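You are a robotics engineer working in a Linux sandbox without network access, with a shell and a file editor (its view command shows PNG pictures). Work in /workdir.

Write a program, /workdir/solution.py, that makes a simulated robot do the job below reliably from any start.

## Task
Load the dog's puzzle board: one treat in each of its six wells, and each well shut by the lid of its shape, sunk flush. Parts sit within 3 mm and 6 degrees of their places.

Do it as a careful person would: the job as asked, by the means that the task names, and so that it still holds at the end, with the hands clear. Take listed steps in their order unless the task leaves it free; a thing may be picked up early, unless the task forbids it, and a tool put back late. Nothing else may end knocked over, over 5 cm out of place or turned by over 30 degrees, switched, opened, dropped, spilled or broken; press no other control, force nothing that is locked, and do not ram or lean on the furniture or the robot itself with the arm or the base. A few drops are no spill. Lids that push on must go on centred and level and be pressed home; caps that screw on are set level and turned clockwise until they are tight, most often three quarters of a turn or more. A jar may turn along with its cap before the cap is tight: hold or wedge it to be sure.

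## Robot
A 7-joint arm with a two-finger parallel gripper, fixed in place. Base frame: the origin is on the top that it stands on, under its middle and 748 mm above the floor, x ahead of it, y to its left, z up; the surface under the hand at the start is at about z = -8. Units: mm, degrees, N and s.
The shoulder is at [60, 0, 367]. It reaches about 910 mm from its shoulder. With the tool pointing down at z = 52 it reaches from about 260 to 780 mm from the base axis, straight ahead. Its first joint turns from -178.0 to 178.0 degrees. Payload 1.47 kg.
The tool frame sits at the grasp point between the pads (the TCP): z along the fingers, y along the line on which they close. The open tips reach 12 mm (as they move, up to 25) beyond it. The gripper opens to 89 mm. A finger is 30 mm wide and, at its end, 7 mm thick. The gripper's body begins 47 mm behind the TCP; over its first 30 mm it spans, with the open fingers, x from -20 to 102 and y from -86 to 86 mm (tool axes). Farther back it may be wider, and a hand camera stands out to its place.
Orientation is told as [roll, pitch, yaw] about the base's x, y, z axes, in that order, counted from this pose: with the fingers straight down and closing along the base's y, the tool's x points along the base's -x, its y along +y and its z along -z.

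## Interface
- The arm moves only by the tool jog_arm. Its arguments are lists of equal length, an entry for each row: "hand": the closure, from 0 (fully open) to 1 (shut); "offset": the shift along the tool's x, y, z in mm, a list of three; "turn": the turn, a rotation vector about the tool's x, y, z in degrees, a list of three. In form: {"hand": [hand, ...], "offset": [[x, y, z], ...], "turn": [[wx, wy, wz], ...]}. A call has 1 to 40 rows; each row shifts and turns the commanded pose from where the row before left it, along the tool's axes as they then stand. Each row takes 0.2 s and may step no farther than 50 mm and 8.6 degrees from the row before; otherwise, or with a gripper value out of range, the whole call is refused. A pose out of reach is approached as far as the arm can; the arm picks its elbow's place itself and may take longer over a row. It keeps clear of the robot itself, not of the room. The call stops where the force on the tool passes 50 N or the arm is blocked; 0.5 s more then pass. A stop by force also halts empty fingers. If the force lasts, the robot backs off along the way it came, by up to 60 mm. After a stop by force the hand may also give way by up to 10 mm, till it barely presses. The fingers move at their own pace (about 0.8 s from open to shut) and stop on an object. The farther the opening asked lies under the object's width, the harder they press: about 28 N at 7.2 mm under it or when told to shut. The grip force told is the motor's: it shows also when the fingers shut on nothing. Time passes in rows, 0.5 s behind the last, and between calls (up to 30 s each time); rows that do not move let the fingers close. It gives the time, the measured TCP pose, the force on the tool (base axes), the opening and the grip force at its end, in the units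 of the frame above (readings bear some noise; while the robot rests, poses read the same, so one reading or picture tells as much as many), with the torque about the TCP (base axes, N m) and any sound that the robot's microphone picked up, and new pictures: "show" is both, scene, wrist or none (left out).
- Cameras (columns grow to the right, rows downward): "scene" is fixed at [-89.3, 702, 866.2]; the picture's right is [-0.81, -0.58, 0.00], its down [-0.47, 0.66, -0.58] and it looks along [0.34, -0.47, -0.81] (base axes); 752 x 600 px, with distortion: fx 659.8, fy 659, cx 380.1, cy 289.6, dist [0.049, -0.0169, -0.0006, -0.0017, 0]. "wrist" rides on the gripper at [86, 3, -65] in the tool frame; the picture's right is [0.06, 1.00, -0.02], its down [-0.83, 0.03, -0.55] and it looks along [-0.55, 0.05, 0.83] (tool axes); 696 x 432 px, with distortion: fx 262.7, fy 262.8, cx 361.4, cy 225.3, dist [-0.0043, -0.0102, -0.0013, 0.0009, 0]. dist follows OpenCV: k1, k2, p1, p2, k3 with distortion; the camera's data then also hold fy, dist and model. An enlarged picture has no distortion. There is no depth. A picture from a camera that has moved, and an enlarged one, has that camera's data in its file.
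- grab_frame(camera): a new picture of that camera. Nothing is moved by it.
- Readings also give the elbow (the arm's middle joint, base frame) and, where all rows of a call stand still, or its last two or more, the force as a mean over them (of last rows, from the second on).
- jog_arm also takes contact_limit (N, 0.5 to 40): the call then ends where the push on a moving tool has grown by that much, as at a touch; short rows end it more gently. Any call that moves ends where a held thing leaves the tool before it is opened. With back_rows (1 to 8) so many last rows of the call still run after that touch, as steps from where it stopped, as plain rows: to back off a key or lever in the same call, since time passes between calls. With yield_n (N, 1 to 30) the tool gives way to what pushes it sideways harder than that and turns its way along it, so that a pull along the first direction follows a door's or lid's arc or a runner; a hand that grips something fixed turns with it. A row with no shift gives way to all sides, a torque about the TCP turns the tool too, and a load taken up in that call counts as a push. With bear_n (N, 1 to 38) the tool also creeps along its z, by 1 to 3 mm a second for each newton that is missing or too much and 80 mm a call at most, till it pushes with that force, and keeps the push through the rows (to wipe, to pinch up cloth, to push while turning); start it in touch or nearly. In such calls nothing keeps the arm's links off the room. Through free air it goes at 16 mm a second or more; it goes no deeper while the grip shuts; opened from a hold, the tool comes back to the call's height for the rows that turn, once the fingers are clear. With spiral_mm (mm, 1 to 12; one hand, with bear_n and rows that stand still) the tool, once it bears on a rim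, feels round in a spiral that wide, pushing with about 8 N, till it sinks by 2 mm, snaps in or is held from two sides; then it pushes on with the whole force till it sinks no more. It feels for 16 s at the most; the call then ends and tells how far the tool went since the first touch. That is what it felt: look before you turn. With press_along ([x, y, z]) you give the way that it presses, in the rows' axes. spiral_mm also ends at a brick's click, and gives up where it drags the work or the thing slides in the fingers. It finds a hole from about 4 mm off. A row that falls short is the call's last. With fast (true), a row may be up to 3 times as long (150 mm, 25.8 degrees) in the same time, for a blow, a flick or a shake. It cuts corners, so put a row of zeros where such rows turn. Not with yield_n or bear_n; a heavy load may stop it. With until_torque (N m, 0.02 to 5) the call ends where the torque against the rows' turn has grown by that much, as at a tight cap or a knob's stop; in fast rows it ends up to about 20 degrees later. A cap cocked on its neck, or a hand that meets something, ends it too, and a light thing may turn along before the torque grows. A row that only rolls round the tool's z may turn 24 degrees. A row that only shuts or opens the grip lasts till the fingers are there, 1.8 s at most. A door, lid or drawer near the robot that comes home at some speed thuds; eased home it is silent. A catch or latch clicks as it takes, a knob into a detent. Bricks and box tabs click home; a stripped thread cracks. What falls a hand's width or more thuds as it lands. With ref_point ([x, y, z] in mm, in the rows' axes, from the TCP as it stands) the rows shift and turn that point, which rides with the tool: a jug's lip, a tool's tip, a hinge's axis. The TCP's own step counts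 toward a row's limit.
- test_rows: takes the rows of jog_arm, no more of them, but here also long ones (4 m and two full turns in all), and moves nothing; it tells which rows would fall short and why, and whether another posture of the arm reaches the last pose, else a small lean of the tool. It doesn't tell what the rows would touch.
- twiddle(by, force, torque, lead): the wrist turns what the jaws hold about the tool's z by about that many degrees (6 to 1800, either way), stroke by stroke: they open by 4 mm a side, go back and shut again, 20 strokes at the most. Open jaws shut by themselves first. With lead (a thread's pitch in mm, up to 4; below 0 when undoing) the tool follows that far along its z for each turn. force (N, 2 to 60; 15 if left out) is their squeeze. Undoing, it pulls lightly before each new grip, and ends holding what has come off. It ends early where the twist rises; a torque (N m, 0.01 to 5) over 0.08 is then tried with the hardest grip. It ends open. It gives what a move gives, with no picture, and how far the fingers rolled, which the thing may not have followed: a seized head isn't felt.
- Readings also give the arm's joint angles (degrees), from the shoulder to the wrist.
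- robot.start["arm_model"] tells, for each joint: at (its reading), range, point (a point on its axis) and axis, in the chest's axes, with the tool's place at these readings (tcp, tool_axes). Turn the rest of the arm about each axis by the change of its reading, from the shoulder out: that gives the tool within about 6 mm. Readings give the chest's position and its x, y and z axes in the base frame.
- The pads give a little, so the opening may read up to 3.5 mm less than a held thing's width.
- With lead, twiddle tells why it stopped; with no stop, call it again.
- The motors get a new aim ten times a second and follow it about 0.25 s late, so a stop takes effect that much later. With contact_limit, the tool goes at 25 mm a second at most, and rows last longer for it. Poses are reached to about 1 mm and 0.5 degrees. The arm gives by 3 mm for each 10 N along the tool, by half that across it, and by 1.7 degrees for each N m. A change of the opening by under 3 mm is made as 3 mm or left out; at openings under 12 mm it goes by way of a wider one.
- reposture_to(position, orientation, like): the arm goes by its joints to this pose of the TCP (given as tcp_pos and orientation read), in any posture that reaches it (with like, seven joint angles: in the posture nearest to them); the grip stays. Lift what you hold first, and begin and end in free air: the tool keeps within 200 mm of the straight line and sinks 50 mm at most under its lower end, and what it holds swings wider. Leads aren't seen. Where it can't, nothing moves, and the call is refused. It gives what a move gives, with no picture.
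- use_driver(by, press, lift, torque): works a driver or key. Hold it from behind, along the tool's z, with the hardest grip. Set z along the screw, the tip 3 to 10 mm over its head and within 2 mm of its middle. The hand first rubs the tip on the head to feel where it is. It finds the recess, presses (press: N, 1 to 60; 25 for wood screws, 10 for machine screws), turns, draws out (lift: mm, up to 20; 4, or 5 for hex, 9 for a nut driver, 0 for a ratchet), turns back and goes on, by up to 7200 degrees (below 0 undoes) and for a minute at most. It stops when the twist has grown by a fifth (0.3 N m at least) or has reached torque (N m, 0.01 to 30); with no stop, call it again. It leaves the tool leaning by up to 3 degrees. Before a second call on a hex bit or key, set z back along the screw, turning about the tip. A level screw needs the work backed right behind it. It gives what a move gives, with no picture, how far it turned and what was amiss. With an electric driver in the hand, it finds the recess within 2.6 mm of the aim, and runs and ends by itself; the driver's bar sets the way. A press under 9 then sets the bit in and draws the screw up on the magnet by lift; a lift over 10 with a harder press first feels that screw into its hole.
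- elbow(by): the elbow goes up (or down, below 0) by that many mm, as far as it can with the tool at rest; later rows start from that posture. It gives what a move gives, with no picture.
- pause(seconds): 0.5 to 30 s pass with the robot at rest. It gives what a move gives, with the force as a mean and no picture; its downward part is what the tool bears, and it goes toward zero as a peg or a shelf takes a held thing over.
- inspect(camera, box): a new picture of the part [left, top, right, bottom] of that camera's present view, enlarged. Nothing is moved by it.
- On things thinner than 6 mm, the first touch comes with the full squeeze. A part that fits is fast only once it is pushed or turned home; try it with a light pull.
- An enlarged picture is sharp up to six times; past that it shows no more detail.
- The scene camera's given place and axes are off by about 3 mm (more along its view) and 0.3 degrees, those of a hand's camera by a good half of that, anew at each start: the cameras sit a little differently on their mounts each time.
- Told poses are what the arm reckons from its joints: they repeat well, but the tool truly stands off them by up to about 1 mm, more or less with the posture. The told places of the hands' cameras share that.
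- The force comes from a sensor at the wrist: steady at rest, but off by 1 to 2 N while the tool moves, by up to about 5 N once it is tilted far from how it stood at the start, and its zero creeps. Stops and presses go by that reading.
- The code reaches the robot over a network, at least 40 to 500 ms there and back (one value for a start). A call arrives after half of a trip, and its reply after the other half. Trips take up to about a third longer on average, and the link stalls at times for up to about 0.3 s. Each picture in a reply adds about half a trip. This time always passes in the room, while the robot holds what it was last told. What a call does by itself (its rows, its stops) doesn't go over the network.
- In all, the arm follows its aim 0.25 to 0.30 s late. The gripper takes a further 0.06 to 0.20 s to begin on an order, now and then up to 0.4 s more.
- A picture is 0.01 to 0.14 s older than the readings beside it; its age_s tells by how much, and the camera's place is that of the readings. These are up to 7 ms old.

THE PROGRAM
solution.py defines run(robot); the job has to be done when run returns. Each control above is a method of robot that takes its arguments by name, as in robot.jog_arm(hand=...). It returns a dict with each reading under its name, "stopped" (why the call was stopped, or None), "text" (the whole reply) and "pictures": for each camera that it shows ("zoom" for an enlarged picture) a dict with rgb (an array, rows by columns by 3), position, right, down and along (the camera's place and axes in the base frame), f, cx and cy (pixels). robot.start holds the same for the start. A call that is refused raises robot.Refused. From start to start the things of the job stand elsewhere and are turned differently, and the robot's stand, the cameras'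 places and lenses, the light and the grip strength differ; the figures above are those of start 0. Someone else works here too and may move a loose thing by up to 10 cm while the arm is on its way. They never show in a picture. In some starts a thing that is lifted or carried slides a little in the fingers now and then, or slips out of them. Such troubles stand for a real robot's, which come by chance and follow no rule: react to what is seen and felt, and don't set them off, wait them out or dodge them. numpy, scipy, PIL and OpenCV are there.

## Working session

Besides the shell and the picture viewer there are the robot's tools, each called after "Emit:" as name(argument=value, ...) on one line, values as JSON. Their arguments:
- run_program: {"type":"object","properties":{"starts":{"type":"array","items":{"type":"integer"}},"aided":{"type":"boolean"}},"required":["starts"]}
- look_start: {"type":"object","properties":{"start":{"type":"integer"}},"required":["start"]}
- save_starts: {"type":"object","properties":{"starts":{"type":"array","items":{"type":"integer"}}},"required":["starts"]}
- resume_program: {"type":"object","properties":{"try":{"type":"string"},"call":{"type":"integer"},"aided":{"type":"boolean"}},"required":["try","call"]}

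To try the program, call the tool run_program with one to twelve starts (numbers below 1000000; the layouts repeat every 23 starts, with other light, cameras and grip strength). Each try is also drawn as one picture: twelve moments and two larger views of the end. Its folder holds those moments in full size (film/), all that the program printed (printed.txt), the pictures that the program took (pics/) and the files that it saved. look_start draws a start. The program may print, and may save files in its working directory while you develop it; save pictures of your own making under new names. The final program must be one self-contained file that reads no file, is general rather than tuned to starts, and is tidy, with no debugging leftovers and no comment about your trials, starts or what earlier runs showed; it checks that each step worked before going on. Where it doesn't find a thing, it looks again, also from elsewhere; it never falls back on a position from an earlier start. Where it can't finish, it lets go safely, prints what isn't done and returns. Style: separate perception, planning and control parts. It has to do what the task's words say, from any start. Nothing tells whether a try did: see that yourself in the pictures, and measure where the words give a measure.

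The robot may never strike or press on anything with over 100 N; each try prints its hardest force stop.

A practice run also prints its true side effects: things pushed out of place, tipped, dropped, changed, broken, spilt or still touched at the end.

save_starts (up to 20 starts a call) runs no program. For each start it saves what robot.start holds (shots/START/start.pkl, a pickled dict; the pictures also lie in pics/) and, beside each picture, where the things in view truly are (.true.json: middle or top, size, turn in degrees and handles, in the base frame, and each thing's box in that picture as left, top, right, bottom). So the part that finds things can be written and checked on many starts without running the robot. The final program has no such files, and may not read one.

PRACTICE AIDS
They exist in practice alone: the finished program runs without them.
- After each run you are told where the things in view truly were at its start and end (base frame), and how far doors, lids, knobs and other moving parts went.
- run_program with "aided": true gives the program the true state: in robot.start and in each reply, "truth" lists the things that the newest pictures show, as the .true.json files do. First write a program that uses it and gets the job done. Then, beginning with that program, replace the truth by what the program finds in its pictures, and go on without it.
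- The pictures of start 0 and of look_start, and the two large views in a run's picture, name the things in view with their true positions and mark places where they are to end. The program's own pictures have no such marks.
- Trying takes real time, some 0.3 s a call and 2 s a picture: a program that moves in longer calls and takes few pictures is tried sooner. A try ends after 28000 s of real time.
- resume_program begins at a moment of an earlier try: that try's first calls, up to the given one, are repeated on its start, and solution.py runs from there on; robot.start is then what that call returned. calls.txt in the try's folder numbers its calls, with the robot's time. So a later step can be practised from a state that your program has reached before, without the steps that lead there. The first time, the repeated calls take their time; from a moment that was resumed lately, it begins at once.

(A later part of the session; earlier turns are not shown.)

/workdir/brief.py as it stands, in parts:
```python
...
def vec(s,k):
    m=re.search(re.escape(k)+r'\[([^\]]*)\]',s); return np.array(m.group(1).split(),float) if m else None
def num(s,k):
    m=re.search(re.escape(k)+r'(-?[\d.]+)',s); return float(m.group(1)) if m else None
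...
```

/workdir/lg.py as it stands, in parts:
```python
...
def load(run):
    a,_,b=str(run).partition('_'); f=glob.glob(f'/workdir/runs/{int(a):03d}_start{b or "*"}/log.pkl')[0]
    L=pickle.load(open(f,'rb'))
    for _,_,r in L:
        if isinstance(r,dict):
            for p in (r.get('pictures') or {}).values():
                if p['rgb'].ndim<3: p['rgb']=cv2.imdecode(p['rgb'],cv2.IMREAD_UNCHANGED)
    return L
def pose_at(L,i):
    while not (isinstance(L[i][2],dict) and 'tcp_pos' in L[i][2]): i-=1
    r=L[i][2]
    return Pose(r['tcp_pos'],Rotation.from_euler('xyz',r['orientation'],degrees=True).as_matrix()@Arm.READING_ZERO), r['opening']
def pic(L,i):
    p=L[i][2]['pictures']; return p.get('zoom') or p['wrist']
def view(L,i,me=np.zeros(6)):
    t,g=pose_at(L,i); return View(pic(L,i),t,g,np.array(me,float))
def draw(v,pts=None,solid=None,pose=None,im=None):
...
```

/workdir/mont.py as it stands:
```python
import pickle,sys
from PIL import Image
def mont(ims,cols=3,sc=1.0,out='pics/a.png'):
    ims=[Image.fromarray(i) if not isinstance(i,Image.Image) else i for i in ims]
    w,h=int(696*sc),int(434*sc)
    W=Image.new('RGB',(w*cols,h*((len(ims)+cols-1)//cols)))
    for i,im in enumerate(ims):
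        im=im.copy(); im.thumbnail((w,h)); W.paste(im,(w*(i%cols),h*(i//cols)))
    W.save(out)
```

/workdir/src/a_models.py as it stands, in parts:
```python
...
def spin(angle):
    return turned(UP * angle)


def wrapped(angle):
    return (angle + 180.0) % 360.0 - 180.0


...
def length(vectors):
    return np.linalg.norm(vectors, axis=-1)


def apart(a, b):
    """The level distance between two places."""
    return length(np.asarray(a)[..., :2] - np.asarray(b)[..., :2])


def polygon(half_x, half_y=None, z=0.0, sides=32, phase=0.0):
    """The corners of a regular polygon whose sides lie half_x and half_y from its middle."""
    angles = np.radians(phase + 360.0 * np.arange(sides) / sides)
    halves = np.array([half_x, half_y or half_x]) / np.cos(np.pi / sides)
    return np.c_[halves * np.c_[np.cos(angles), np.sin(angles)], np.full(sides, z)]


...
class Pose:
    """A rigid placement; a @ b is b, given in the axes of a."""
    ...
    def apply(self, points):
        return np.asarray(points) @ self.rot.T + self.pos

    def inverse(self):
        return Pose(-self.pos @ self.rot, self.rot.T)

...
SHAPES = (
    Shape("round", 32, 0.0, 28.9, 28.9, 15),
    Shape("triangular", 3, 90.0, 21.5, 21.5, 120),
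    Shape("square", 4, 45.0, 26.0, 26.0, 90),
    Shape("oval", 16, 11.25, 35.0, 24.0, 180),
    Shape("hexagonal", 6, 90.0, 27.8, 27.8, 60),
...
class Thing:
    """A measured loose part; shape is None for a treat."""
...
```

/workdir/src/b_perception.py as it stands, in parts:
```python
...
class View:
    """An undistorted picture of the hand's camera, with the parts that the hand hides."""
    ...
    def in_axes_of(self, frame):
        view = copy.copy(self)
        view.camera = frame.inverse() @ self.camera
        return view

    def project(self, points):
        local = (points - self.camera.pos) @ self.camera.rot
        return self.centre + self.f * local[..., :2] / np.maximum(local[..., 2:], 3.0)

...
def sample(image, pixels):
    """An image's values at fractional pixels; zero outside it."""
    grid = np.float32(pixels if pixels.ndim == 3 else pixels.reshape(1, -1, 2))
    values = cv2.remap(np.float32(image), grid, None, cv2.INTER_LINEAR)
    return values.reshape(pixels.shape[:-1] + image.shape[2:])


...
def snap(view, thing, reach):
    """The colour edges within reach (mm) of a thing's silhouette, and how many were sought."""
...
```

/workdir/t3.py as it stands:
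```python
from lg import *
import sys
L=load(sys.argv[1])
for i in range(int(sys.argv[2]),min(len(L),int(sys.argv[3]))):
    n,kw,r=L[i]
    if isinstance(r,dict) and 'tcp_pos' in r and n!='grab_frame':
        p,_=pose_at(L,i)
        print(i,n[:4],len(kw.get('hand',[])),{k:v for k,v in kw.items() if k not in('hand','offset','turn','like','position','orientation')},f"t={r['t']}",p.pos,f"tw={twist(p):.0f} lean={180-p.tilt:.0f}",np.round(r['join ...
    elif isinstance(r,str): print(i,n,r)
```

```bash
cd /workdir && grep -n "sits\|pocket" runs/014_start258/notes.txt | sed -n 10,32p | cut -c1-150; cat > t8.py <<'E'
from lg import *
ims=[]
L=load('14_258'); ims+=[pic(L,161)['rgb']]
L=load('14_534'); ims+=[pic(L,183)['rgb']]
mont(ims,2,1.2)
E
python3 t8.py
```

```text
62:[111 t=207] pocket well=square contrast=1.42
69:[124 t=228] pocket well=triangular contrast=0.14
72:[129 t=237] pocket well=triangular contrast=1.18
76:[132 t=241] pocket well=pentagonal contrast=0.75
77:[132 t=241] pocket well=square contrast=0.86
78:[132 t=241] pocket well=hexagonal contrast=0.81
79:[132 t=241] pocket well=triangular contrast=0.75
80:[132 t=241] pocket well=oval contrast=0.73
81:[132 t=241] pocket well=round contrast=0.78
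88:[144 t=263] pocket well=triangular contrast=1.07
92:[152 t=276] sits well=triangular agreement=0.99 off=[ 0.25 -0.13 -0.  ] turn=[-0.    0.   -0.33]
100:[161 t=292] pocket well=pentagonal contrast=0.82
101:[161 t=292] pocket well=square contrast=0.97
102:[161 t=292] pocket well=hexagonal contrast=0.83
103:[161 t=292] sits well=triangular agreement=0.57 off=[ 0.41 -0.47  0.  ] turn=[-0.    0.   -0.25]
104:[161 t=292] pocket well=triangular contrast=0.15
105:[161 t=292] pocket well=oval contrast=0.76
106:[161 t=292] pocket well=round contrast=0.93
116:[175 t=318] pocket well=pentagonal contrast=0.80
117:[175 t=318] pocket well=square contrast=0.98
118:[175 t=318] pocket well=hexagonal contrast=0.84
119:[175 t=318] pocket well=triangular contrast=0.13
120:[175 t=318] pocket well=oval contrast=0.74
```

View /workdir/pics/a.png

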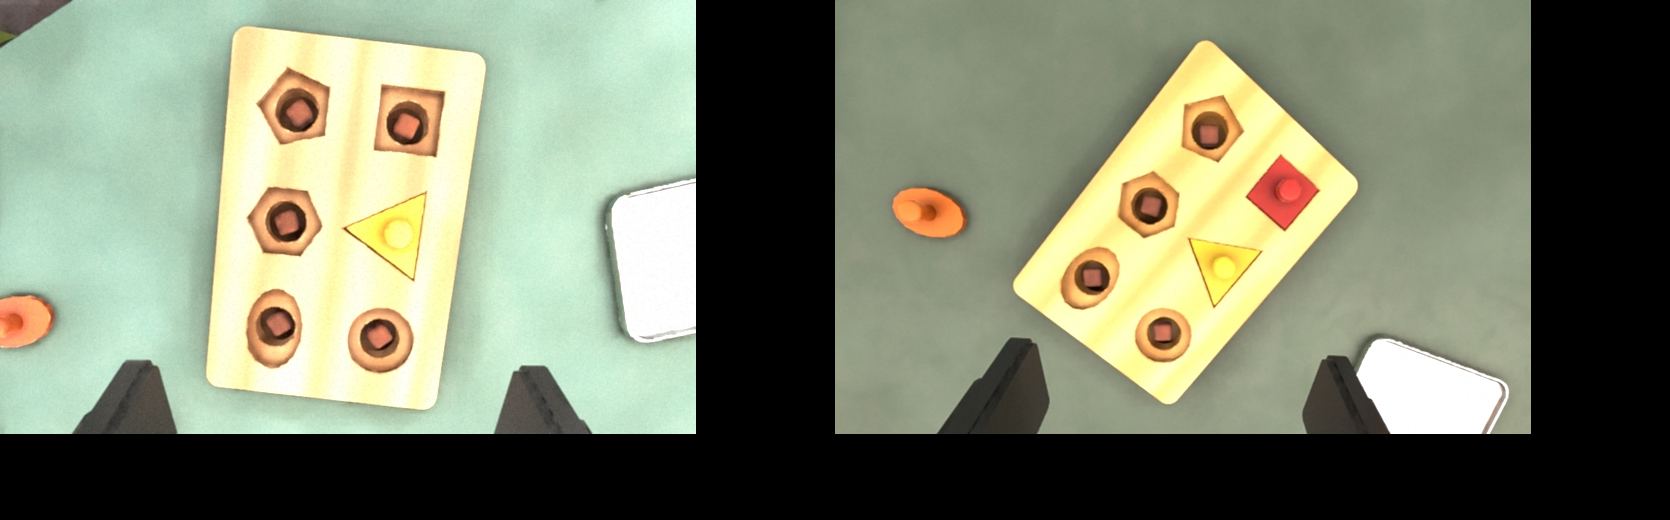

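```bash
cd /workdir && for s in 29 30; do python3 brief.py 14 $s | uniq -c | head -60; done
```

```text
      1 == runs/014_start29/notes.txt
      1 [19 t=44] calibrate [432.9 -85.04 38.7 ] h=115.96 k=1.0481 TRUE [433.0, -85.0] [-1.0, 38.0] 116.0 1.0419 agreement=1.00 mount=[-1. 0.32 0.73 0.25 -0.01 -0.24] rise=5.70 n=4
      1 [118 t=217] drop err=[-1.77 0.71 0.03] lean=10.00
      1 [124 t=225] pocket well=round contrast=0.64
      1 [124 t=225] pocket well=oval contrast=0.63
      1 [124 t=225] pocket well=pentagonal contrast=0.61
      1 [137 t=249] held square [406.23 15.71 86.74] h=101.8 tilt=5.2 ERR [ 9.69 9.32 22.28] -5.2 truetilt 11 agreement=0.57 change=[ 11.13 -2.28 -10.28 -0.06 -5.05 13.8 ]
      1 [137 t=249] held square [406.93 16.73 92.97] h=102.3 tilt=19.6 ERR [14.52 11.68 27.56] -4.7 truetilt 11 agreement=0.57 change=[ 12.2 -2.83 -16.51 0.16 -19.58 13.47]
      1 Setback: the arm did not get where it was sent.
     17 Setback: there is no free place on the table.
      1 Not done: the round well lacks its lid.
      1 Not done: the oval well lacks its lid.
      1 Not done: the triangular well lacks its lid.
      1 Not done: the hexagonal well lacks its lid.
      1 Not done: the square well lacks its lid.
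      1 Not done: the pentagonal well lacks its lid.
      1 Not done: the last look over the board.
      1 cpu 82s
      1 elbow raised 2
      1 == runs/014_start30/notes.txt
      1 [23 t=53] calibrate [500.4 44.31 36.5 ] h=155.95 k=0.9840 TRUE [501.0, 44.0] [-1.0, 36.0] 156.0 0.9774 agreement=0.98 mount=[ 0.24 1.13 -0.75 -0.06 -0.1 0.05] rise=3.50 n=4
      1 [37 t=80] drop err=[-1.52 0.59 -0.78] lean=0.00
      1 [69 t=140] early touch err=[-0.14 -0.54 2.3 ]
      1 [74 t=147] held dog treat [532.34 -14.64 77.99] h=149.9 tilt=13.3 ERR [-1.29 0.28 -0.11] -0.1 truetilt 12 agreement=0.77 change=[-0.7 0.15 0.04 0.01 1.33 0.03]
      1 [74 t=147] held dog treat [532.7 -14.6 78.17] h=150.4 tilt=14.5 ERR [-1.08 0.39 0.02] 0.4 truetilt 12 agreement=0.76 change=[-0.41 -0.06 -0.13 -0.02 2.53 -0.49]
      1 [91 t=178] held dog treat [414.1 93.44 80.79] h=59.9 tilt=11.3 ERR [-0.71 0.07 0.75] -0.1 truetilt 12 agreement=0.71 change=[-0.03 -0.04 -0.14 0.01 -0.47 -0.05]
      1 [91 t=178] held dog treat [414.05 93.47 80.84] h=59.9 tilt=11.0 ERR [-0.73 0.14 0.81] -0.1 truetilt 12 agreement=0.68 change=[-0.03 -0.1 -0.19 -0.01 -0.84 0.03]
      1 [97 t=186] pocket well=square contrast=0.48
      1 [134 t=243] pocket well=oval contrast=0.52
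      1 [134 t=243] pocket well=triangular contrast=0.61
      1 [190 t=336] held triangular [483.77 83.3 87. ] h=36.3 tilt=1.7 ERR [ 3. -0.23 8.73] 0.3 truetilt 0 agreement=0.75 change=[ 3.06 0.45 -8.71 0.05 -1.79 -0.56]
      1 [190 t=336] held triangular [483.74 83.28 87.19] h=36.4 tilt=2.3 ERR [ 3.15 -0.28 8.95] 0.4 truetilt 0 agreement=0.76 change=[ 3.02 0.47 -8.9 0.18 -2.39 -0.64]
      1 [197 t=345] lowered err=[ 2.45 -0.29 8.9 ] force=8.00 lean=2.39
      1 [198 t=347] lowered err=[ 2.75 -0.29 8.8 ] force=10.00 lean=2.39
      1 [201 t=350] held triangular [481.93 82.91 86.1 ] h=36.3 tilt=3.0 ERR [ 2.55 -0.75 8.85] 0.3 truetilt 1 agreement=0.75 change=[-0.37 -0.21 -0.02 0.04 -0.73 -0.09]
      1 [201 t=350] held triangular [481.86 82.89 86.4 ] h=36.4 tilt=4.0 ERR [ 2.79 -0.79 9.19] 0.4 truetilt 1 agreement=0.76 change=[-0.44 -0.2 -0.31 0.22 -1.72 -0.15]
      1 [208 t=359] lowered err=[ 1.78 0.39 10.01] force=8.00 lean=4.12
      1 [209 t=361] lowered err=[ 1.98 0.49 10.01] force=10.00 lean=4.12
      1 [212 t=364] held triangular [482.6 83.02 86.48] h=37.2 tilt=4.6 ERR [ 2.83 -0.7 9.3 ] 0.2 truetilt 1 agreement=0.75 change=[ 0.4 -0.18 0.02 0.06 -0.48 -0.51]
      1 [212 t=364] held triangular [482.56 83.04 86.6 ] h=37.3 tilt=5.1 ERR [ 2.93 -0.72 9.43] 0.3 truetilt 1 agreement=0.75 change=[ 0.36 -0.19 -0.11 0.22 -0.95 -0.52]
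      1 [218 t=370] held triangular [482.76 82.9 86.7 ] h=37.2 tilt=4.7 ERR [ 3.01 -0.89 8.48] 0.2 truetilt 1 agreement=0.78 change=[-0.74 0.25 0.3 0.09 0.64 0.1 ]
      1 [218 t=370] held triangular [482.76 82.92 86.68] h=37.2 tilt=4.7 ERR [ 3. -0.93 8.43] 0.2 truetilt 1 agreement=0.75 change=[-0.74 0.24 0.31 0.28 0.66 0.14]
      1 [224 t=376] held triangular [483.03 83.22 87.07] h=37.1 tilt=3.8 ERR [ 3.03 -0.52 9.84] 0.1 truetilt 0 agreement=0.78 change=[ 0.81 0.1 -1.07 0.03 0.48 0.12]
      1 [224 t=376] held triangular [483.11 83.22 87.41] h=37.2 tilt=4.5 ERR [ 3.29 -0.56 10.19] 0.2 truetilt 0 agreement=0.78 change=[ 0.89 0.11 -1.41 0.25 -0.15 0.12]
      1 [231 t=385] lowered err=[ 1.11 0.04 11.54] force=8.00 lean=4.66
      1 [232 t=387] lowered err=[ 1.31 0.14 11.44] force=10.00 lean=4.66
      1 [235 t=390] held triangular [483.41 83.58 87.42] h=37.4 tilt=4.0 ERR [ 3.5 -0.27 9.14] 0.4 truetilt 1 agreement=0.75 change=[ 0.09 -0.85 0.49 0.06 0.52 -0.68]
      1 [235 t=390] held triangular [483.42 83.59 87.29] h=37.5 tilt=3.8 ERR [ 3.46 -0.31 8.98] 0.5 truetilt 1 agreement=0.75 change=[ 0.11 -0.85 0.62 0.17 0.72 -0.68]
      1 [242 t=398] lowered err=[ 0.26 -0.43 11.19] force=8.00 lean=4.01
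      1 [243 t=401] lowered err=[ 0.06 -0.33 10.99] force=10.00 lean=4.01
      1 [246 t=404] held triangular [482.29 83.72 85.96] h=37.2 tilt=5.3 ERR [ 2.72 -0.15 7.73] 0.2 truetilt 1 agreement=0.77 change=[-0.31 0.39 1.3 0.1 -0.9 -0.04]
      1 [246 t=404] held triangular [482.41 83.74 85.4 ] h=37.1 tilt=3.6 ERR [ 2.29 -0.24 7.01] 0.1 truetilt 1 agreement=0.74 change=[-0.19 0.38 1.86 0.3 0.98 0.03]
      1 Setback: the lid does not go into its well.
      1 [258 t=427] pocket well=oval contrast=0.53
      1 [258 t=427] pocket well=triangular contrast=0.48
      1 [291 t=485] held triangular [490.78 54.58 75.8 ] h=37.1 tilt=4.4 ERR [-3.99 -3.19 -0.51] 1.1 truetilt 0 agreement=0.80 change=[-3.87 -0.74 -0.37 0.15 4.42 -1.44]
      1 [291 t=485] held triangular [503.95 72.64 90.77] h=47.8 tilt=37.9 ERR [7.83 8.36 5.77] 11.8 truetilt 0 agreement=0.57 change=[ 18.42 -2.04 -15.37 -0.22 38.07 -13.9 ]
      1 [297 t=492] held triangular [504.02 72.81 91.97] h=49.0 tilt=40.4 ERR [8.95 8.24 3.26] 14.0 truetilt 0 agreement=0.58 change=[ 1.01 0.32 1.54 0.1 2.6 -0.79]
      1 [297 t=492] held triangular [505.53 74.69 93.16] h=49.9 tilt=43.7 ERR [10.77 9.67 3.37] 14.9 truetilt 0 agreement=0.59 change=[ 3.42 0.32 0.34 0.69 5.93 -2.28]
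      1 [298 t=492] pocket well=triangular contrast=0.64
      1 [303 t=501] held triangular [505.15 74.42 93.24] h=48.1 tilt=43.3 ERR [9.96 9.57 3.57] 13.1 truetilt 1 agreement=0.57 change=[-0.6 -0.11 -0.33 0.04 -0.61 1.72]
      1 [303 t=501] held triangular [504.97 74.16 93.08] h=47.0 tilt=42.7 ERR [9.61 9.42 3.57] 12.0 truetilt 1 agreement=0.55 change=[-0.92 -0.09 -0.17 0.44 -1.28 2.48]
      1 [304 t=501] pocket well=triangular contrast=0.64
      1 [309 t=509] held triangular [505.25 73.09 92.55] h=46.4 tilt=42.6 ERR [8.66 9.45 3.07] 12.4 truetilt 2 agreement=0.55 change=[-0.39 -0.25 0.52 0.06 -0.07 0.84]
      1 [309 t=509] held triangular [504.81 72.53 91.95] h=45.2 tilt=41.9 ERR [8.06 9.01 2.68] 11.2 truetilt 2 agreement=0.57 change=[-1.1 -0.24 1.12 0.5 -0.85 1.63]
      1 [315 t=517] held triangular [503.95 73.19 91.87] h=44.4 tilt=41.6 ERR [8. 8.78 3.68] 10.4 truetilt 2 agreement=0.55 change=[ 0.11 -0.18 -0.19 0.09 -0.39 0.45]
      1 [315 t=517] held triangular [504.02 73.55 92.13] h=44.3 tilt=41.9 ERR [8.12 9.07 3.8 ] 10.3 truetilt 2 agreement=0.54 change=[ 0.43 -0.35 -0.45 0.4 -0.05 0.28]
      1 [316 t=517] pocket well=triangular contrast=0.64
      1 [321 t=525] held triangular [504.72 73.35 92.48] h=43.7 tilt=41.3 ERR [7.76 9.96 4.33] 9.7 truetilt 2 agreement=0.51 change=[-0.13 -0.19 -0.4 0.08 -0.79 0.52]
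      1 [321 t=525] held triangular [504.87 73.51 92.68] h=42.8 tilt=41.3 ERR [ 7.83 10.13 4.48] 8.8 truetilt 2 agreement=0.52 change=[ 0.08 -0.18 -0.6 0.68 -0.8 0.91]
      1 [327 t=533] held triangular [504.37 74.54 92.87] h=42.8 tilt=41.3 ERR [7.34 9.16 4.68] 8.8 truetilt 2 agreement=0.50 change=[ 0.04 -0.19 -0.3 0.11 -0.01 0. ]
      1 [327 t=533] held triangular [504.23 75.25 93.31] h=42.7 tilt=41.9 ERR [7.22 9.79 4.91] 8.7 truetilt 2 agreement=0.48 change=[ 0.5 -0.75 -0.73 0.33 0.55 -0.14]
      1 Setback: the held thing is hard to make out.
     16 Setback: there is no free place on the table.
      1 Not done: the round well lacks its lid.
      1 Not done: the oval well lacks its lid.
      1 Not done: the triangular well lacks its lid.
      1 Not done: the last look over the board.
      1 cpu 76s
```

```bash
cd /workdir && for s in 32 34 26 120; do python3 brief.py 14 $s | uniq -c | cut -c5-200| head -50; done
```

```text
  1 == runs/014_start32/notes.txt
  1 [23 t=56] calibrate [464.29 -67.48 29.9 ] h=124.50 k=0.9838 TRUE [464.0, -67.0] [-8.0, 29.0] -56.0 0.9774 agreement=0.98 mount=[-0.81 0.54 3.16 0.11 -0.03 -0.33] rise=-3.10 n=4
  1 [142 t=254] held hexagonal [462.26 -43.83 71.62] h=4.5 tilt=3.3 ERR [ 0.2 -0.76 0.12] 0.5 truetilt 1 agreement=0.94 change=[-0.54 0.14 -0.68 0.21 -2.67 0.04]
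  1 [142 t=254] held hexagonal [462.26 -43.82 71.71] h=4.2 tilt=3.5 ERR [ 0.27 -0.8 0.21] 0.2 truetilt 1 agreement=0.93 change=[-0.54 0.14 -0.78 0.4 -2.9 0.29]
  1 [235 t=412] lowered err=[0.34 0.42 6.81] force=8.00 lean=0.79
  1 [236 t=414] lowered err=[0.54 0.42 6.71] force=10.00 lean=0.79
  1 [239 t=416] held triangular [387.1 -75.34 69.79] h=-59.4 tilt=2.4 ERR [-0.57 -0.61 -0.26] 1.6 truetilt 2 agreement=1.00 change=[-0.43 -0.2 -0.41 0.2 -1.49 3.94]
  1 [260 t=453] STOPPED why=stopped in row 6: the held thing left the tool; the commanded pose is now the measured one
  1 Setback: the arm did not get where it was sent.
  1 [261 t=454] hold excess=-9.65
  1 Setback: the fingers are empty.
  1 [265 t=460] sits well=round agreement=0.71 off=[-0.17 -0.16 0. ] turn=[ 0. -0. 0.1]
  1 [286 t=495] lowered err=[0.49 0.16 2.64] force=8.00 lean=1.69
  1 [287 t=496] lowered err=[0.59 0.06 2.34] force=10.00 lean=1.69
  1 [288 t=499] lowered err=[-0.01 -0.84 0.04] force=20.00 lean=1.69
  1 [292 t=502] sits well=pentagonal agreement=0.81 off=[-0.45 0.18 0. ] turn=[-0. 0. 0.]
  1 [295 t=506] sits well=pentagonal agreement=0.71 off=[-0.74 0.34 0. ] turn=[ 0. -0. -0.29]
  1 [295 t=506] sits well=triangular agreement=0.75 off=[-0.07 0.46 -0. ] turn=[ 0. 0. -0.76]
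  1 Done: each of the six wells holds a treat and is shut by its lid.
  1 cpu 31s
  1 elbow raised 5
  1 == runs/014_start34/notes.txt
  1 [24 t=55] calibrate [361.85 123.3 37.1 ] h=144.27 k=0.9928 TRUE [362.0, 123.0] [-1.0, 37.0] 144.0 0.9871 agreement=1.00 mount=[-1.85 0.63 4.16 -0.11 -0.15 -0.07] rise=4.10 n=4
  1 [71 t=138] early touch err=[ 1.45 -0.75 -0.17]
  1 [156 t=281] held oval [376.99 54.19 77.35] h=-35.8 tilt=2.6 ERR [-0.49 -0.35 0.01] 0.2 truetilt 0 agreement=1.00 change=[-0.08 0.12 -0.03 0.05 -2.54 0.15]
  1 [255 t=447] TEXT text=['out of reach, approached as far as the arm can: row 9 (row 9: the arm is stretched; short by 5.0 mm and 6.0 degrees)']
  1 Setback: the arm did not get where it was sent.
  1 [263 t=461] TEXT text=['out of reach, approached as far as the arm can: row 9 (row 9: the arm is stretched; short by 5.0 mm and 7.0 degrees)']
  1 Setback: the arm did not get where it was sent.
  1 [273 t=479] TEXT text=['out of reach, approached as far as the arm can: row 13 (row 13: the arm is stretched; short by 2.0 mm and 4.0 degrees)']
  1 Setback: the arm did not get where it was sent.
  1 [277 t=485] sits well=pentagonal agreement=0.82 off=[-0.37 0.11 0. ] turn=[ 0. -0. -0.35]
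  1 [281 t=493] TEXT text=['out of reach, approached as far as the arm can: row 6 (row 6: the arm is stretched; short by 4.0 mm and 4.0 degrees)']
  1 Setback: the arm did not get where it was sent.
  1 [289 t=507] TEXT text=['out of reach, approached as far as the arm can: row 10 (row 10: the arm is stretched; short by 4.0 mm and 6.0 degrees)']
  1 Setback: the arm did not get where it was sent.
  1 [297 t=522] TEXT text=['out of reach, approached as far as the arm can: row 10 (row 10: the arm is stretched; short by 3.0 mm and 4.0 degrees)']
  1 Setback: the arm did not get where it was sent.
  1 [301 t=527] sits well=pentagonal agreement=0.84 off=[-0.42 -0.14 0. ] turn=[ 0. -0. 0.01]
 11 Setback: no lid is to be seen.
  1 Not done: the square well lacks its lid.
  1 Not done: the last look over the board.
  1 cpu 53s
  1 elbow raised 15
  1 == runs/014_start26/notes.txt
  1 [24 t=59] calibrate [398.97 25.59 27.7 ] h=68.62 k=0.9664 TRUE [399.0, 25.0] [-9.0, 27.0] -111.0 0.9613 agreement=0.99 mount=[-1.85 -0.33 -2.27 0.15 0.05 0.05] rise=-5.30 n=4
  1 [73 t=150] drop err=[0.06 0.06 1.65] lean=0.00
  1 [184 t=353] held oval [459.31 55.87 70. ] h=71.5 tilt=2.3 ERR [-0.46 0.49 0.22] -0.5 truetilt 0 agreement=0.88 change=[-0.35 -0.19 -0.11 0.09 -2.61 -3.39]
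  1 [184 t=353] held oval [459.41 55.83 71.5 ] h=72.0 tilt=5.3 ERR [0.01 1.2 1.67] 0.0 truetilt 0 agreement=0.92 change=[-0.34 -0.08 -1.62 0.45 -5.55 -3.89]
  1 [189 t=362] lowered err=[-0.47 -0.07 4.44] force=8.00 lean=5.47
  1 [190 t=364] lowered err=[ 0.03 -0.37 4.54] force=10.00 lean=5.47
  1 [191 t=367] lowered err=[ 0.43 -0.07 4.34] force=20.00 lean=5.47
  1 [192 t=372] lowered err=[1.33 0.73 2.14] force=35.00 lean=5.47
  1 [195 t=375] held oval [461.33 57.51 73.45] h=72.6 tilt=6.9 ERR [1.19 2.27 3.57] -0.4 truetilt 1 agreement=0.90 change=[ 1.89 0.31 -1.15 0.53 -1.55 -0.08]
  1 [200 t=384] lowered err=[0.93 1.53 5.86] force=8.00 lean=7.06
  1 [201 t=386] lowered err=[0.83 1.53 5.96] force=10.00 lean=7.06
  1 [204 t=389] held oval [462.8 59.02 74.6 ] h=72.5 tilt=7.3 ERR [0.77 2.84 4.7 ] -0.5 truetilt 1 agreement=0.88 change=[ 0.5 -0.18 -1.44 0.07 -0.65 0.16]
  1 [204 t=389] held oval [462.9 58.93 75.34] h=73.1 tilt=9.5 ERR [1.09 3.35 5.35] 0.1 truetilt 1 agreement=0.87 change=[ 0.47 -0.05 -2.18 0.09 -2.88 -0.42]
  1 [209 t=397] lowered err=[0.17 0.41 9.91] force=8.00 lean=9.94
  1 [210 t=399] lowered err=[0.57 0.01 9.71] force=10.00 lean=9.94
  1 [213 t=402] held oval [460.56 56.93 73.88] h=72.7 tilt=9.8 ERR [0.84 2.38 4.88] -0.3 truetilt 3 agreement=0.85 change=[-1.48 -0.21 0.95 -0. -0.16 0.11]
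  1 [213 t=402] held oval [460.16 55.57 71.68] h=74.1 tilt=12.8 ERR [0.68 1.82 2.51] 1.1 truetilt 3 agreement=0.86 change=[-2.9 -0.07 3.15 0. -3.16 -1.25]
  1 [220 t=412] lowered err=[ 0.7 -0.06 8.36] force=8.00 lean=13.09
  1 [221 t=414] lowered err=[0.6 0.14 8.26] force=10.00 lean=13.09
  1 [224 t=418] held oval [459.6 56.37 71.13] h=73.6 tilt=14.1 ERR [1.38 1.91 2.88] 0.6 truetilt 2 agreement=0.91 change=[ 0.67 0.48 -0.45 0.03 -1.28 0.72]
  1 [224 t=418] held oval [459.43 56.66 71.55] h=72.4 tilt=13.9 ERR [1.31 2.09 3.31] -0.6 truetilt 2 agreement=0.91 change=[ 0.88 0.2 -0.87 0.23 -1.09 2. ]
  1 [229 t=426] lowered err=[0.48 0.66 9.87] force=8.00 lean=14.19
  1 [230 t=428] lowered err=[0.78 0.66 9.67] force=10.00 lean=14.19
  1 [233 t=431] held oval [460.64 54.47 72.05] h=73.9 tilt=11.7 ERR [1.09 1.41 2.95] -0.1 truetilt 3 agreement=0.88 change=[-1.01 -0.23 0.8 -0.03 2.34 -1.08]
  1 [233 t=431] held oval [460.71 54.22 71.62] h=74.6 tilt=11.9 ERR [1.1 1.26 2.51] 0.6 truetilt 3 agreement=0.87 change=[-1.22 -0.07 1.23 -0.17 2.11 -1.83]
  1 [240 t=441] lowered err=[0.14 0.46 7.05] force=8.00 lean=12.07
  1 [241 t=443] lowered err=[0.14 0.26 7.25] force=10.00 lean=12.07
  1 [251 t=457] lowered err=[-0.7 -0.12 6.87] force=8.00 lean=11.93
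  1 [252 t=459] lowered err=[-0.6 0.08 6.87] force=10.00 lean=11.93
  1 Setback: the lid does not go into its well.
  1 [256 t=467] STOPPED why=stopped in row 14: the held thing left the tool; the commanded pose is now the measured one
  1 [261 t=474] sits well=pentagonal agreement=0.75 off=[-0.43 -0.08 0. ] turn=[ 0. -0. 0.63]
  1 [278 t=507] lowered err=[0.67 0.53 1.63] force=8.00 lean=0.50
  1 [279 t=508] lowered err=[1.27 0.43 0.83] force=10.00 lean=0.50
  1 [283 t=513] sits well=oval agreement=0.83 off=[1.1 0.21 0. ] turn=[0. 0. 1.54]
  1 [350 t=643] sits well=round agreement=0.70 off=[-0.35 -0.05 0. ] turn=[ 0. -0. -0.67]
  1 Done: each of the six wells holds a treat and is shut by its lid.
  1 cpu 33s
  1 elbow raised 6
  1 == runs/014_start120/notes.txt
  1 [18 t=42] calibrate [ 506.38 -158.71 28.3 ] h=154.49 k=0.9351 TRUE [506.0, -159.0] [-7.0, 28.0] -26.0 0.9290 agreement=0.98 mount=[-1.17 -0.1 0.32 -0.1 0. -0.1 ] rise=-4.70 n=4
  1 [43 t=84] early touch err=[-0.72 0.69 0.77]
  1 [103 t=179] drop err=[-0.99 -0.32 1.55] lean=0.00
  1 [117 t=199] held dog treat [ 451.94 -178.8 72.72] h=60.0 tilt=0.4 ERR [-0.02 0.19 0.44] 0.0 truetilt 0 agreement=0.76 change=[ 0.12 0.01 -0.26 0. -0.36 -0.08]
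  1 [117 t=199] held dog treat [ 452.13 -179.01 73.03] h=60.4 tilt=1.0 ERR [ 0.26 -0.07 0.74] 0.4 truetilt 0 agreement=0.74 change=[ 0.39 0.09 -0.56 0. -1.04 -0.42]
  1 Done: each of the six wells holds a treat and is shut by its lid.
  1 cpu 27s
  1 elbow raised 7
```

```bash
cd /workdir && cat > t8.py <<'E'
from lg import *
ims=[]
for run,idx in (('14_29',[137]),('14_30',[190,291]),('14_26',[184,195]),('14_32',[239])):
    L=load(run)
    for i in idx: ims.append(pic(L,i)['rgb'])
mont(ims,3,0.9)
L=load('14_29'); print([t for t in L[137][2]['truth'] if 'square' in t['name']])
E
python3 t8.py; python3 t3.py 14_29 127 143; python3 t3.py 14_32 250 262
```

```text
[{'name': 'square lid', 'centre': [398.0, 7.0, 82.0], 'size': [54.0, 54.0, 35.0], 'yaw': 17.0, 'tilt': 11, 'foot_top_z': [59.0, 106.0]}]
129 jog_ 8 {} t=234.7 [672.5 -56.9  83. ] tw=-9 lean=0 [-34  54  36  88 -39  50  31] [ 295 -119  503] 36.4 [0.3, 0.0, 0.1] 
130 elbo 0 {'by': 36.11188838167004} t=236.2 [672.1 -56.2  83.3] tw=-9 lean=0 [-20  48  18  90 -19  44  20] [303 -70 524] 36.4 [0.1, 0.1, 0.1] 
132 jog_ 1 {} t=237.7 [671.3 -57.4  63.9] tw=-9 lean=0 [-19  51  17  90 -20  42  21] [309 -71 514] 36.4 [0.3, 0.3, 0.0] 
133 jog_ 26 {'contact_limit': 4.0} t=243.6 [672.1 -57.7  33.8] tw=-8 lean=0 [-18  54  16  88 -20  40  20] [319 -70 496] 36.4 [0.4, 0.1, 0.2] 
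134 jog_ 1 {} t=244.9 [672.1 -57.7  33.8] tw=-8 lean=0 [-18  54  16  88 -20  40  20] [319 -70 496] 22.4 [0.3, 0.1, 0.3] 
135 jog_ 2 {} t=246.2 [671.3 -57.   80.9] tw=-8 lean=0 [-19  49  17  90 -19  44  20] [304 -69 523] 22.4 [0.3, -0.2, -0.5] 
136 jog_ 10 {} t=249.1 [397.7   9.3 111.9] tw=24 lean=1 [-36   5  36 156 -10  20 -16] [134 -16 655] 21.6 [0.5, 0.1, -0.2] 
139 jog_ 4 {} t=251.5 [426.3  14.6  79.4] tw=39 lean=21 [-36  21  26 161 -18 -16 -35] [193 -68 624] 22.4 [-2.2, 2.6, 25.8] 
140 jog_ 2 {} t=252.7 [423.3  14.6 114.7] tw=38 lean=20 [-65  14  52 162 -30  -6 -24] [142 -77 642] 22.4 [0.4, 0.4, -0.5] 
141 jog_ 1 {} t=257.6 [423.1  13.6 125.2] tw=38 lean=20 [-78  14  64 162 -33  -3 -22] [126 -82 646] 22.4 [0.9, -0.5, -0.3] 
142 jog_ 1 {} t=262.3 [422.9  14.6 125.5] tw=38 lean=20 [-77  14  64 162 -33  -3 -22] [126 -81 644] 22.4 [0.7, -0.1, -0.3] 
251 jog_ 15 {} t=435.3 [699.3 193.4 120.1] tw=-16 lean=24 [ 30  44 -14 101   3  14  18] [271 109 544] 88.7 [0.4, 0.3, -0.8] 
254 jog_ 21 {} t=441.5 [750.9 205.4  75.9] tw=119 lean=10 [  12   70   16   51  -28   58 -104] [344  73 420] 35.7 [0.0, 0.3, 0.0] 
256 jog_ 1 {} t=442.7 [753.4 202.7  59. ] tw=119 lean=10 [  12   73   15   49  -28   57 -104] [345  74 405] 35.7 [-0.1, 0.0, -0.6] 
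257 jog_ 25 {'contact_limit': 4.0} t=448.4 [757.2 199.5  29.6] tw=119 lean=10 [  12   78   15   44  -28   56 -105] [347  76 377] 35.7 [-0.1, -0.2, -0.2] 
258 jog_ 1 {} t=449.6 [757.3 199.2  29.4] tw=119 lean=10 [  12   79   15   42  -28   58 -106] [346  77 374] 21.1 [-0.2, 0.1, -0.2] 
259 jog_ 2 {} t=450.6 [757.4 198.7  77.5] tw=119 lean=10 [  11   72   16   48  -28   59 -105] [345  72 412] 21.1 [-0.2, -0.1, -0.7] 
260 jog_ 20 {} t=452.6 [714.1  91.1  87.3] tw=93 lean=10 [  4  56  10  74 -23  52 -77] [330  28 489] 11.6 [-0.3, -0.4, 0.0] STOP
261 jog_ 1 {} t=454.2 [713.6  91.7 124.3] tw=94 lean=10 [  4  52  11  75 -22  56 -78] [321  26 508] 11.6 [-0.2, -0.3, -0.1] 
```

View /workdir/pics/a.png

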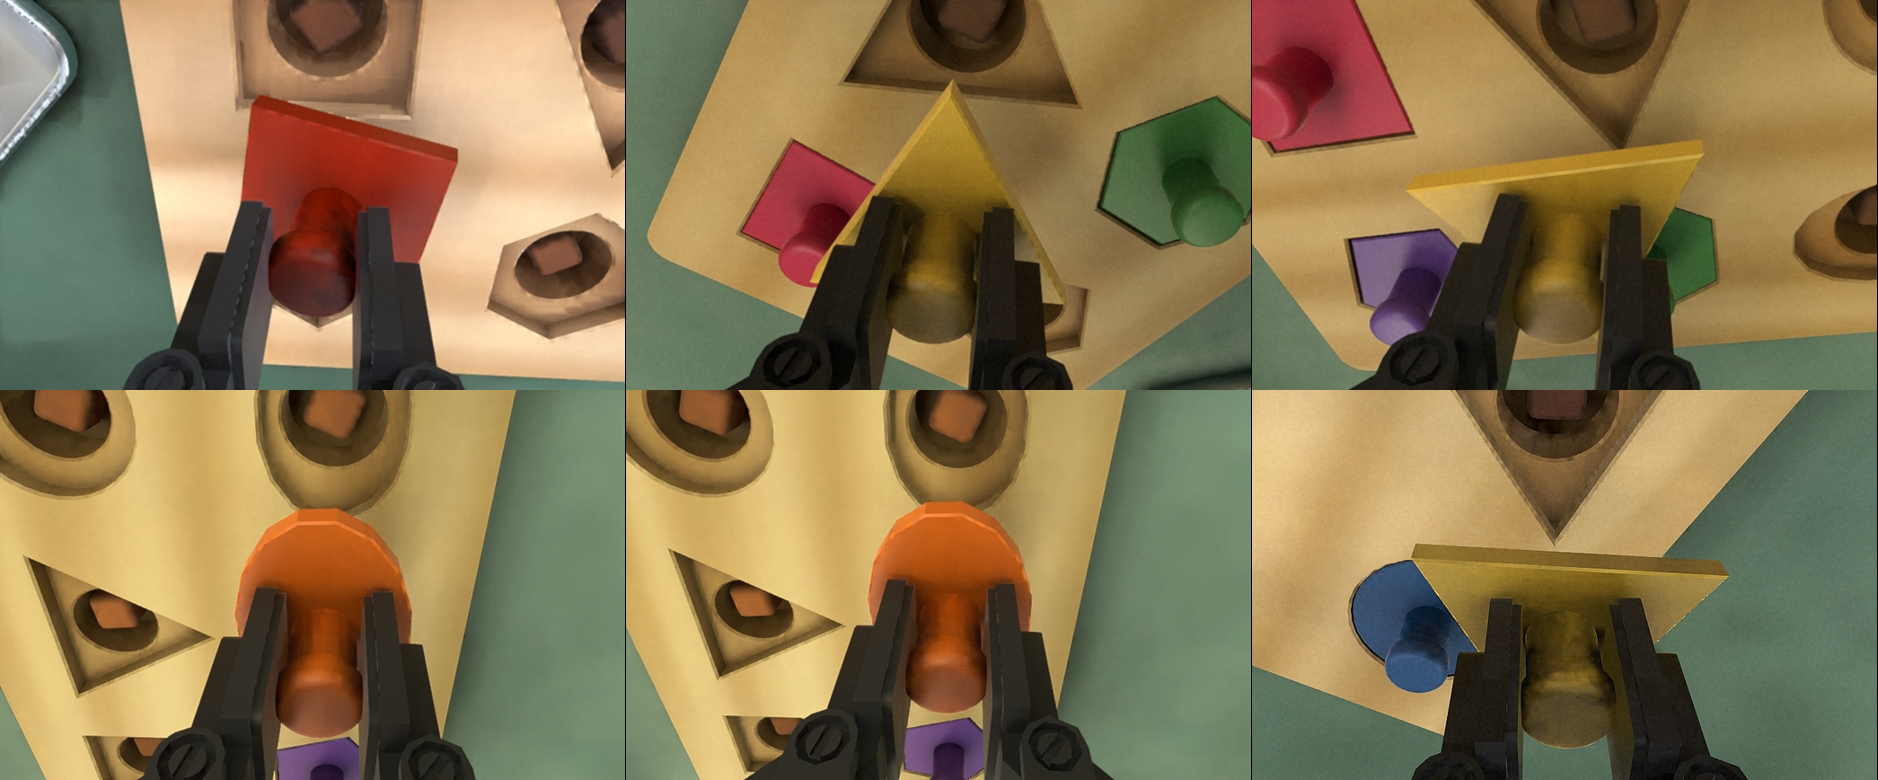

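```bash
cd /workdir && cat > held_set.py <<'E'
"""Collect every in-hand view with its nominal pose."""
from lg import *
import re,os
from brief import vec,num
from pk import boards
out=[]
for f in sorted(glob.glob('runs/0*_start*/notes.txt')):
    m=re.search(r'(\d+)_start(\d+)',f); run=f'{int(m[1])}_{m[2]}'
    if int(m[1])<8: continue
    try: L=load(run)
    except Exception as e: print(run,e); continue
    me=np.zeros(6); k=1; pin=None; last=-1
    for s in open(f):
        if not s.startswith('['): continue
        n=int(s[1:].split()[0]); w=s.split('] ',1)[1].split()
        if w[0]=='calibrate': me=vec(s,'mount='); k=num(s,'k=')
        if w[0]=='pin':
            sh=next((x for x in SHAPES if x.name==w[1]),None)
            p=Pose(vec(s.split('] ',1)[1],' '),spin(num(s,' h=')))
            g=next((i for i in range(n+1,min(n+8,len(L))) if L[i][0]=='jog_arm' and isinstance(L[i][2],dict) and L[i][1]['hand'][0]>0.8),None)
            if g is None: pin=None; continue
            tool,_=pose_at(L,g); ih=tool.inverse()@p; ih.pos[1]=0
            nm=sh.name if sh else 'dog treat'
            c=[t for t in L[n][2]['truth'] if t['name'].startswith(nm)]
            t0=min(c,key=lambda t:apart(t['centre'],p.pos)) if c else None
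            v=view(L,n,me); col=np.median(sample(v.colour,v.project(p.apply(np.vstack([polygon(r,z=8.0 if sh else 14) for r in ((5,10,15) if sh else (2,4))])))),axis=0)
            pin=(Thing(sh,k,ih,col),tool,t0,nm); cnt=0
        if w[0]=='held' and n!=last and pin:
            last=n; th,tool0,t0,nm=pin; tool,gap=pose_at(L,n)
            c=[t for t in L[n][2]['truth'] if t['name'].startswith(nm)]
            if not c or t0 is None: continue
            t1=min(c,key=lambda t:length(np.array(t['centre'])-(tool@th.pose).pos))
            d=tool.inverse().apply(t1['centre'])-tool0.inverse().apply(t0['centre'])
            dy=wrapped(t1['yaw']-t0['yaw']-((tool@th.pose).heading-(tool0@th.pose).heading))
            dt=t1['tilt']-(tool@th.pose).tilt
            out.append(dict(run=run,n=n,pic=pic(L,n),tool=tool,gap=gap,me=me,thing=th,truth=t1,d=d,dy=dy,dt=dt,cnt=cnt)); 
            if cnt==0 and (abs(d).max()>2.2 or abs(dy)>2.2 or abs(dt)>2.2): print(run,n,nm,d,f'{dy:.1f} {dt:.1f} gap {gap} {th.width:.1f}')
            cnt+=1
pickle.dump(out,open('held.pkl','wb')); print(len(out),sum(o['cnt']==0 for o in out),sum(o['cnt']==0 and o['thing'].shape is not None for o in out))
E
python3 held_set.py; grep -l "left the tool" runs/*/notes.txt
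```

```text
8_1 193 oval [-0.01  0.44 -0.69] 0.0 2.6 gap 22.8 23.2
8_2 123 dog treat [-0.13 -0.03  3.  ] 0.1 -0.4 gap 18.5 18.9
8_2 168 hexagonal [-0.6  -0.13 -1.4 ] -1.0 3.9 gap 21.5 21.9
9_1 190 oval [-0.76  2.25  0.7 ] 0.1 -0.2 gap 22.8 23.2
9_1 265 hexagonal [-0.56 -0.93  0.39] -3.2 -0.4 gap 22.8 23.2
9_10 219 triangular [-0.26  2.68 -0.27] 0.5 -0.6 gap 22.7 22.9
9_11 147 dog treat [-0.4  -0.25 -0.7 ] -0.5 8.7 gap 18.5 18.4
14_26 184 oval [-0.19  0.58 -0.  ] 3.4 -0.3 gap 20.8 20.9
14_26 272 oval [ 0.02  0.41 -0.4 ] -0.0 3.6 gap 20.0 20.9
14_26 294 triangular [-0.28  2.46  0.27] -0.5 -0.2 gap 20.8 20.9
14_29 137 square [-0.64  1.69 12.12] -8.4 10.6 gap 21.6 22.6
14_32 279 pentagonal [-4.1   1.33  0.9 ] 0.1 3.8 gap 20.7 21.3
199 180 75
runs/014_start26/notes.txt
runs/014_start32/notes.txt
```

```bash
cd /workdir && grep -n "^\[2[5-8][0-9] " runs/014_start26/notes.txt | grep -v "map\|line\|pocket\|sits\|board"| cut -c1-220 | sed 's/  */ /g'; echo;  grep -n "^\[2[6-8][0-9] " runs/014_start32/notes.txt | grep -v "map\|line\|pocket\|sits\|board"| cut -c1-220| sed 's/  */ /g'; grep "^\[147 " runs/009_start11/notes.txt | sed 's/  */ /g'; grep "^\[168 " runs/008_start2/notes.txt| sed 's/  */ /g'; grep "^\[265 " runs/009_start1/notes.txt| sed 's/  */ /g'; grep "^\[17[0-9] " runs/014_start26/notes.txt | grep pin | sed 's/  */ /g'
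cat > t8.py <<'E'
from lg import *
H=pickle.load(open('held.pkl','rb'))
ims=[]
for run,n in (('14_29',137),('14_30',190),('14_30',291),('14_26',184),('14_32',279),('9_1',265)):
    h=next(h for h in H if h['run']==run and h['n']==n)
    v=View(h['pic'],h['tool'],h['gap'],h['me']).in_axes_of(h['tool'])
    im=draw(v,snap(v,h['thing'],9.0)[0],h['thing'].solid,h['thing'].pose); im[~v.clear]=im[~v.clear]//2+60
    ims.append(im)
mont(ims,3,0.9)
E
python3 t8.py
```

```text
159:[251 t=457] lowered err=[-0.7 -0.12 6.87] force=8.00 lean=11.93
160:[252 t=459] lowered err=[-0.6 0.08 6.87] force=10.00 lean=11.93
162:[256 t=467] STOPPED why=stopped in row 14: the held thing left the tool; the commanded pose is now the measured one
173:[264 t=478] recognise oval [637.55 -15.58 -9.06] h=65.0 tilt=0.0 ERR [-0.44 0.42 0.17] -0.0 truetilt 0 agreement=1.00 misfit=0.07 next=1.67
174:[266 t=483] pin oval [637.57 -15.63 -9.42] h=64.9 tilt=0.4 ERR [-0.4 0.49 -0.19] -0.1 truetilt 0 agreement=0.89
175:[272 t=496] held oval [438.81 77.23 67.95] h=66.5 tilt=0.5 ERR [-0.18 -0.63 -0.82] -2.5 truetilt 4 agreement=0.98 change=[-0.08 1.55 0.24 -0.56 0.19 2.45]
176:[273 t=496] sight_well agreement=0.94 change=[-0.16 -0.57 -0.87]
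180:[278 t=507] lowered err=[0.67 0.53 1.63] force=8.00 lean=0.50
181:[279 t=508] lowered err=[1.27 0.43 0.83] force=10.00 lean=0.50
182:[281 t=511] flush proud=0.28
185:[286 t=518] recognise triangular [304.05 332.44 -9.88] h=16.6 tilt=0.0 ERR [ 0.09 -0.6 -0.65] -0.4 truetilt 0 agreement=1.00 misfit=0.03 next=1.95
186:[288 t=524] pin triangular [303.71 332.63 -9.43] h=16.5 tilt=0.4 ERR [-0.3 -0.5 -0.15] -0.5 truetilt 0 agreement=1.00

147:[260 t=453] STOPPED why=stopped in row 6: the held thing left the tool; the commanded pose is now the measured one
149:[261 t=454] hold excess=-9.65
162:[270 t=467] recognise pentagonal [733.63 126.42 -7.87] h=49.9 tilt=0.0 ERR [-0.93 -0.17 -0.34] -0.1 truetilt 0 agreement=1.00 misfit=0.04 next=0
163:[272 t=472] pin pentagonal [733.62 125.74 -8.17] h=49.9 tilt=0.8 ERR [-0.81 -0.67 -0.6 ] -0.1 truetilt 0 agreement=1.00
164:[278 t=485] elbow before=[ 32.89 118.26 28.98] after=[14.09 53.22 5.76] joints=[-39.6, 25.8, 25.1, 128.0, -21.3, 30.0, 15.6]
165:[279 t=485] held pentagonal [ 514.34 -108.46 69.31] h=15.1 tilt=1.7 ERR [-0.12 -0.1 -0.25] -1.9 truetilt 4 agreement=1.00 change=[-2.46 1.27 0.42 -0.32 1.91 1.71]
166:[280 t=485] sight_well agreement=1.00 change=[-1. -0.19 -1.27]
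171:[286 t=495] lowered err=[0.49 0.16 2.64] force=8.00 lean=1.69
172:[287 t=496] lowered err=[0.59 0.06 2.34] force=10.00 lean=1.69
173:[288 t=499] lowered err=[-0.01 -0.84 0.04] force=20.00 lean=1.69
[147 t=256] held dog treat [371.64 39.42 78.45] h=-16.5 tilt=0.0 ERR [-0.36 -0.59 -0.37] -1.5 truetilt 9 agreement=1.00 change=[-0.24 0.11 0.26 -0.06 0.32 1.3 ]
[168 t=334] held hexagonal [335.94 48.99 73.26] h=48.0 tilt=3.4 ERR [-0.72 0.02 -0.7 ] 1.0 truetilt 4 agreement=1.00 change=[ 0.02 -1.71 -0.4 3.33 -0.03 -0.24]
[265 t=533] held hexagonal [ 296.91 -120.53 76.27] h=11.7 tilt=0.3 ERR [-0. -0.55 -0.7 ] 0.7 truetilt 0 agreement=0.97 change=[ 0.42 -0.06 -0.28 -0.03 0.11 2.81]
[178 t=338] pin oval [646.77 164.24 -9.11] h=-19.5 tilt=1.5 ERR [-0.06 0.63 0.12] -0.5 truetilt 0 agreement=0.96
```

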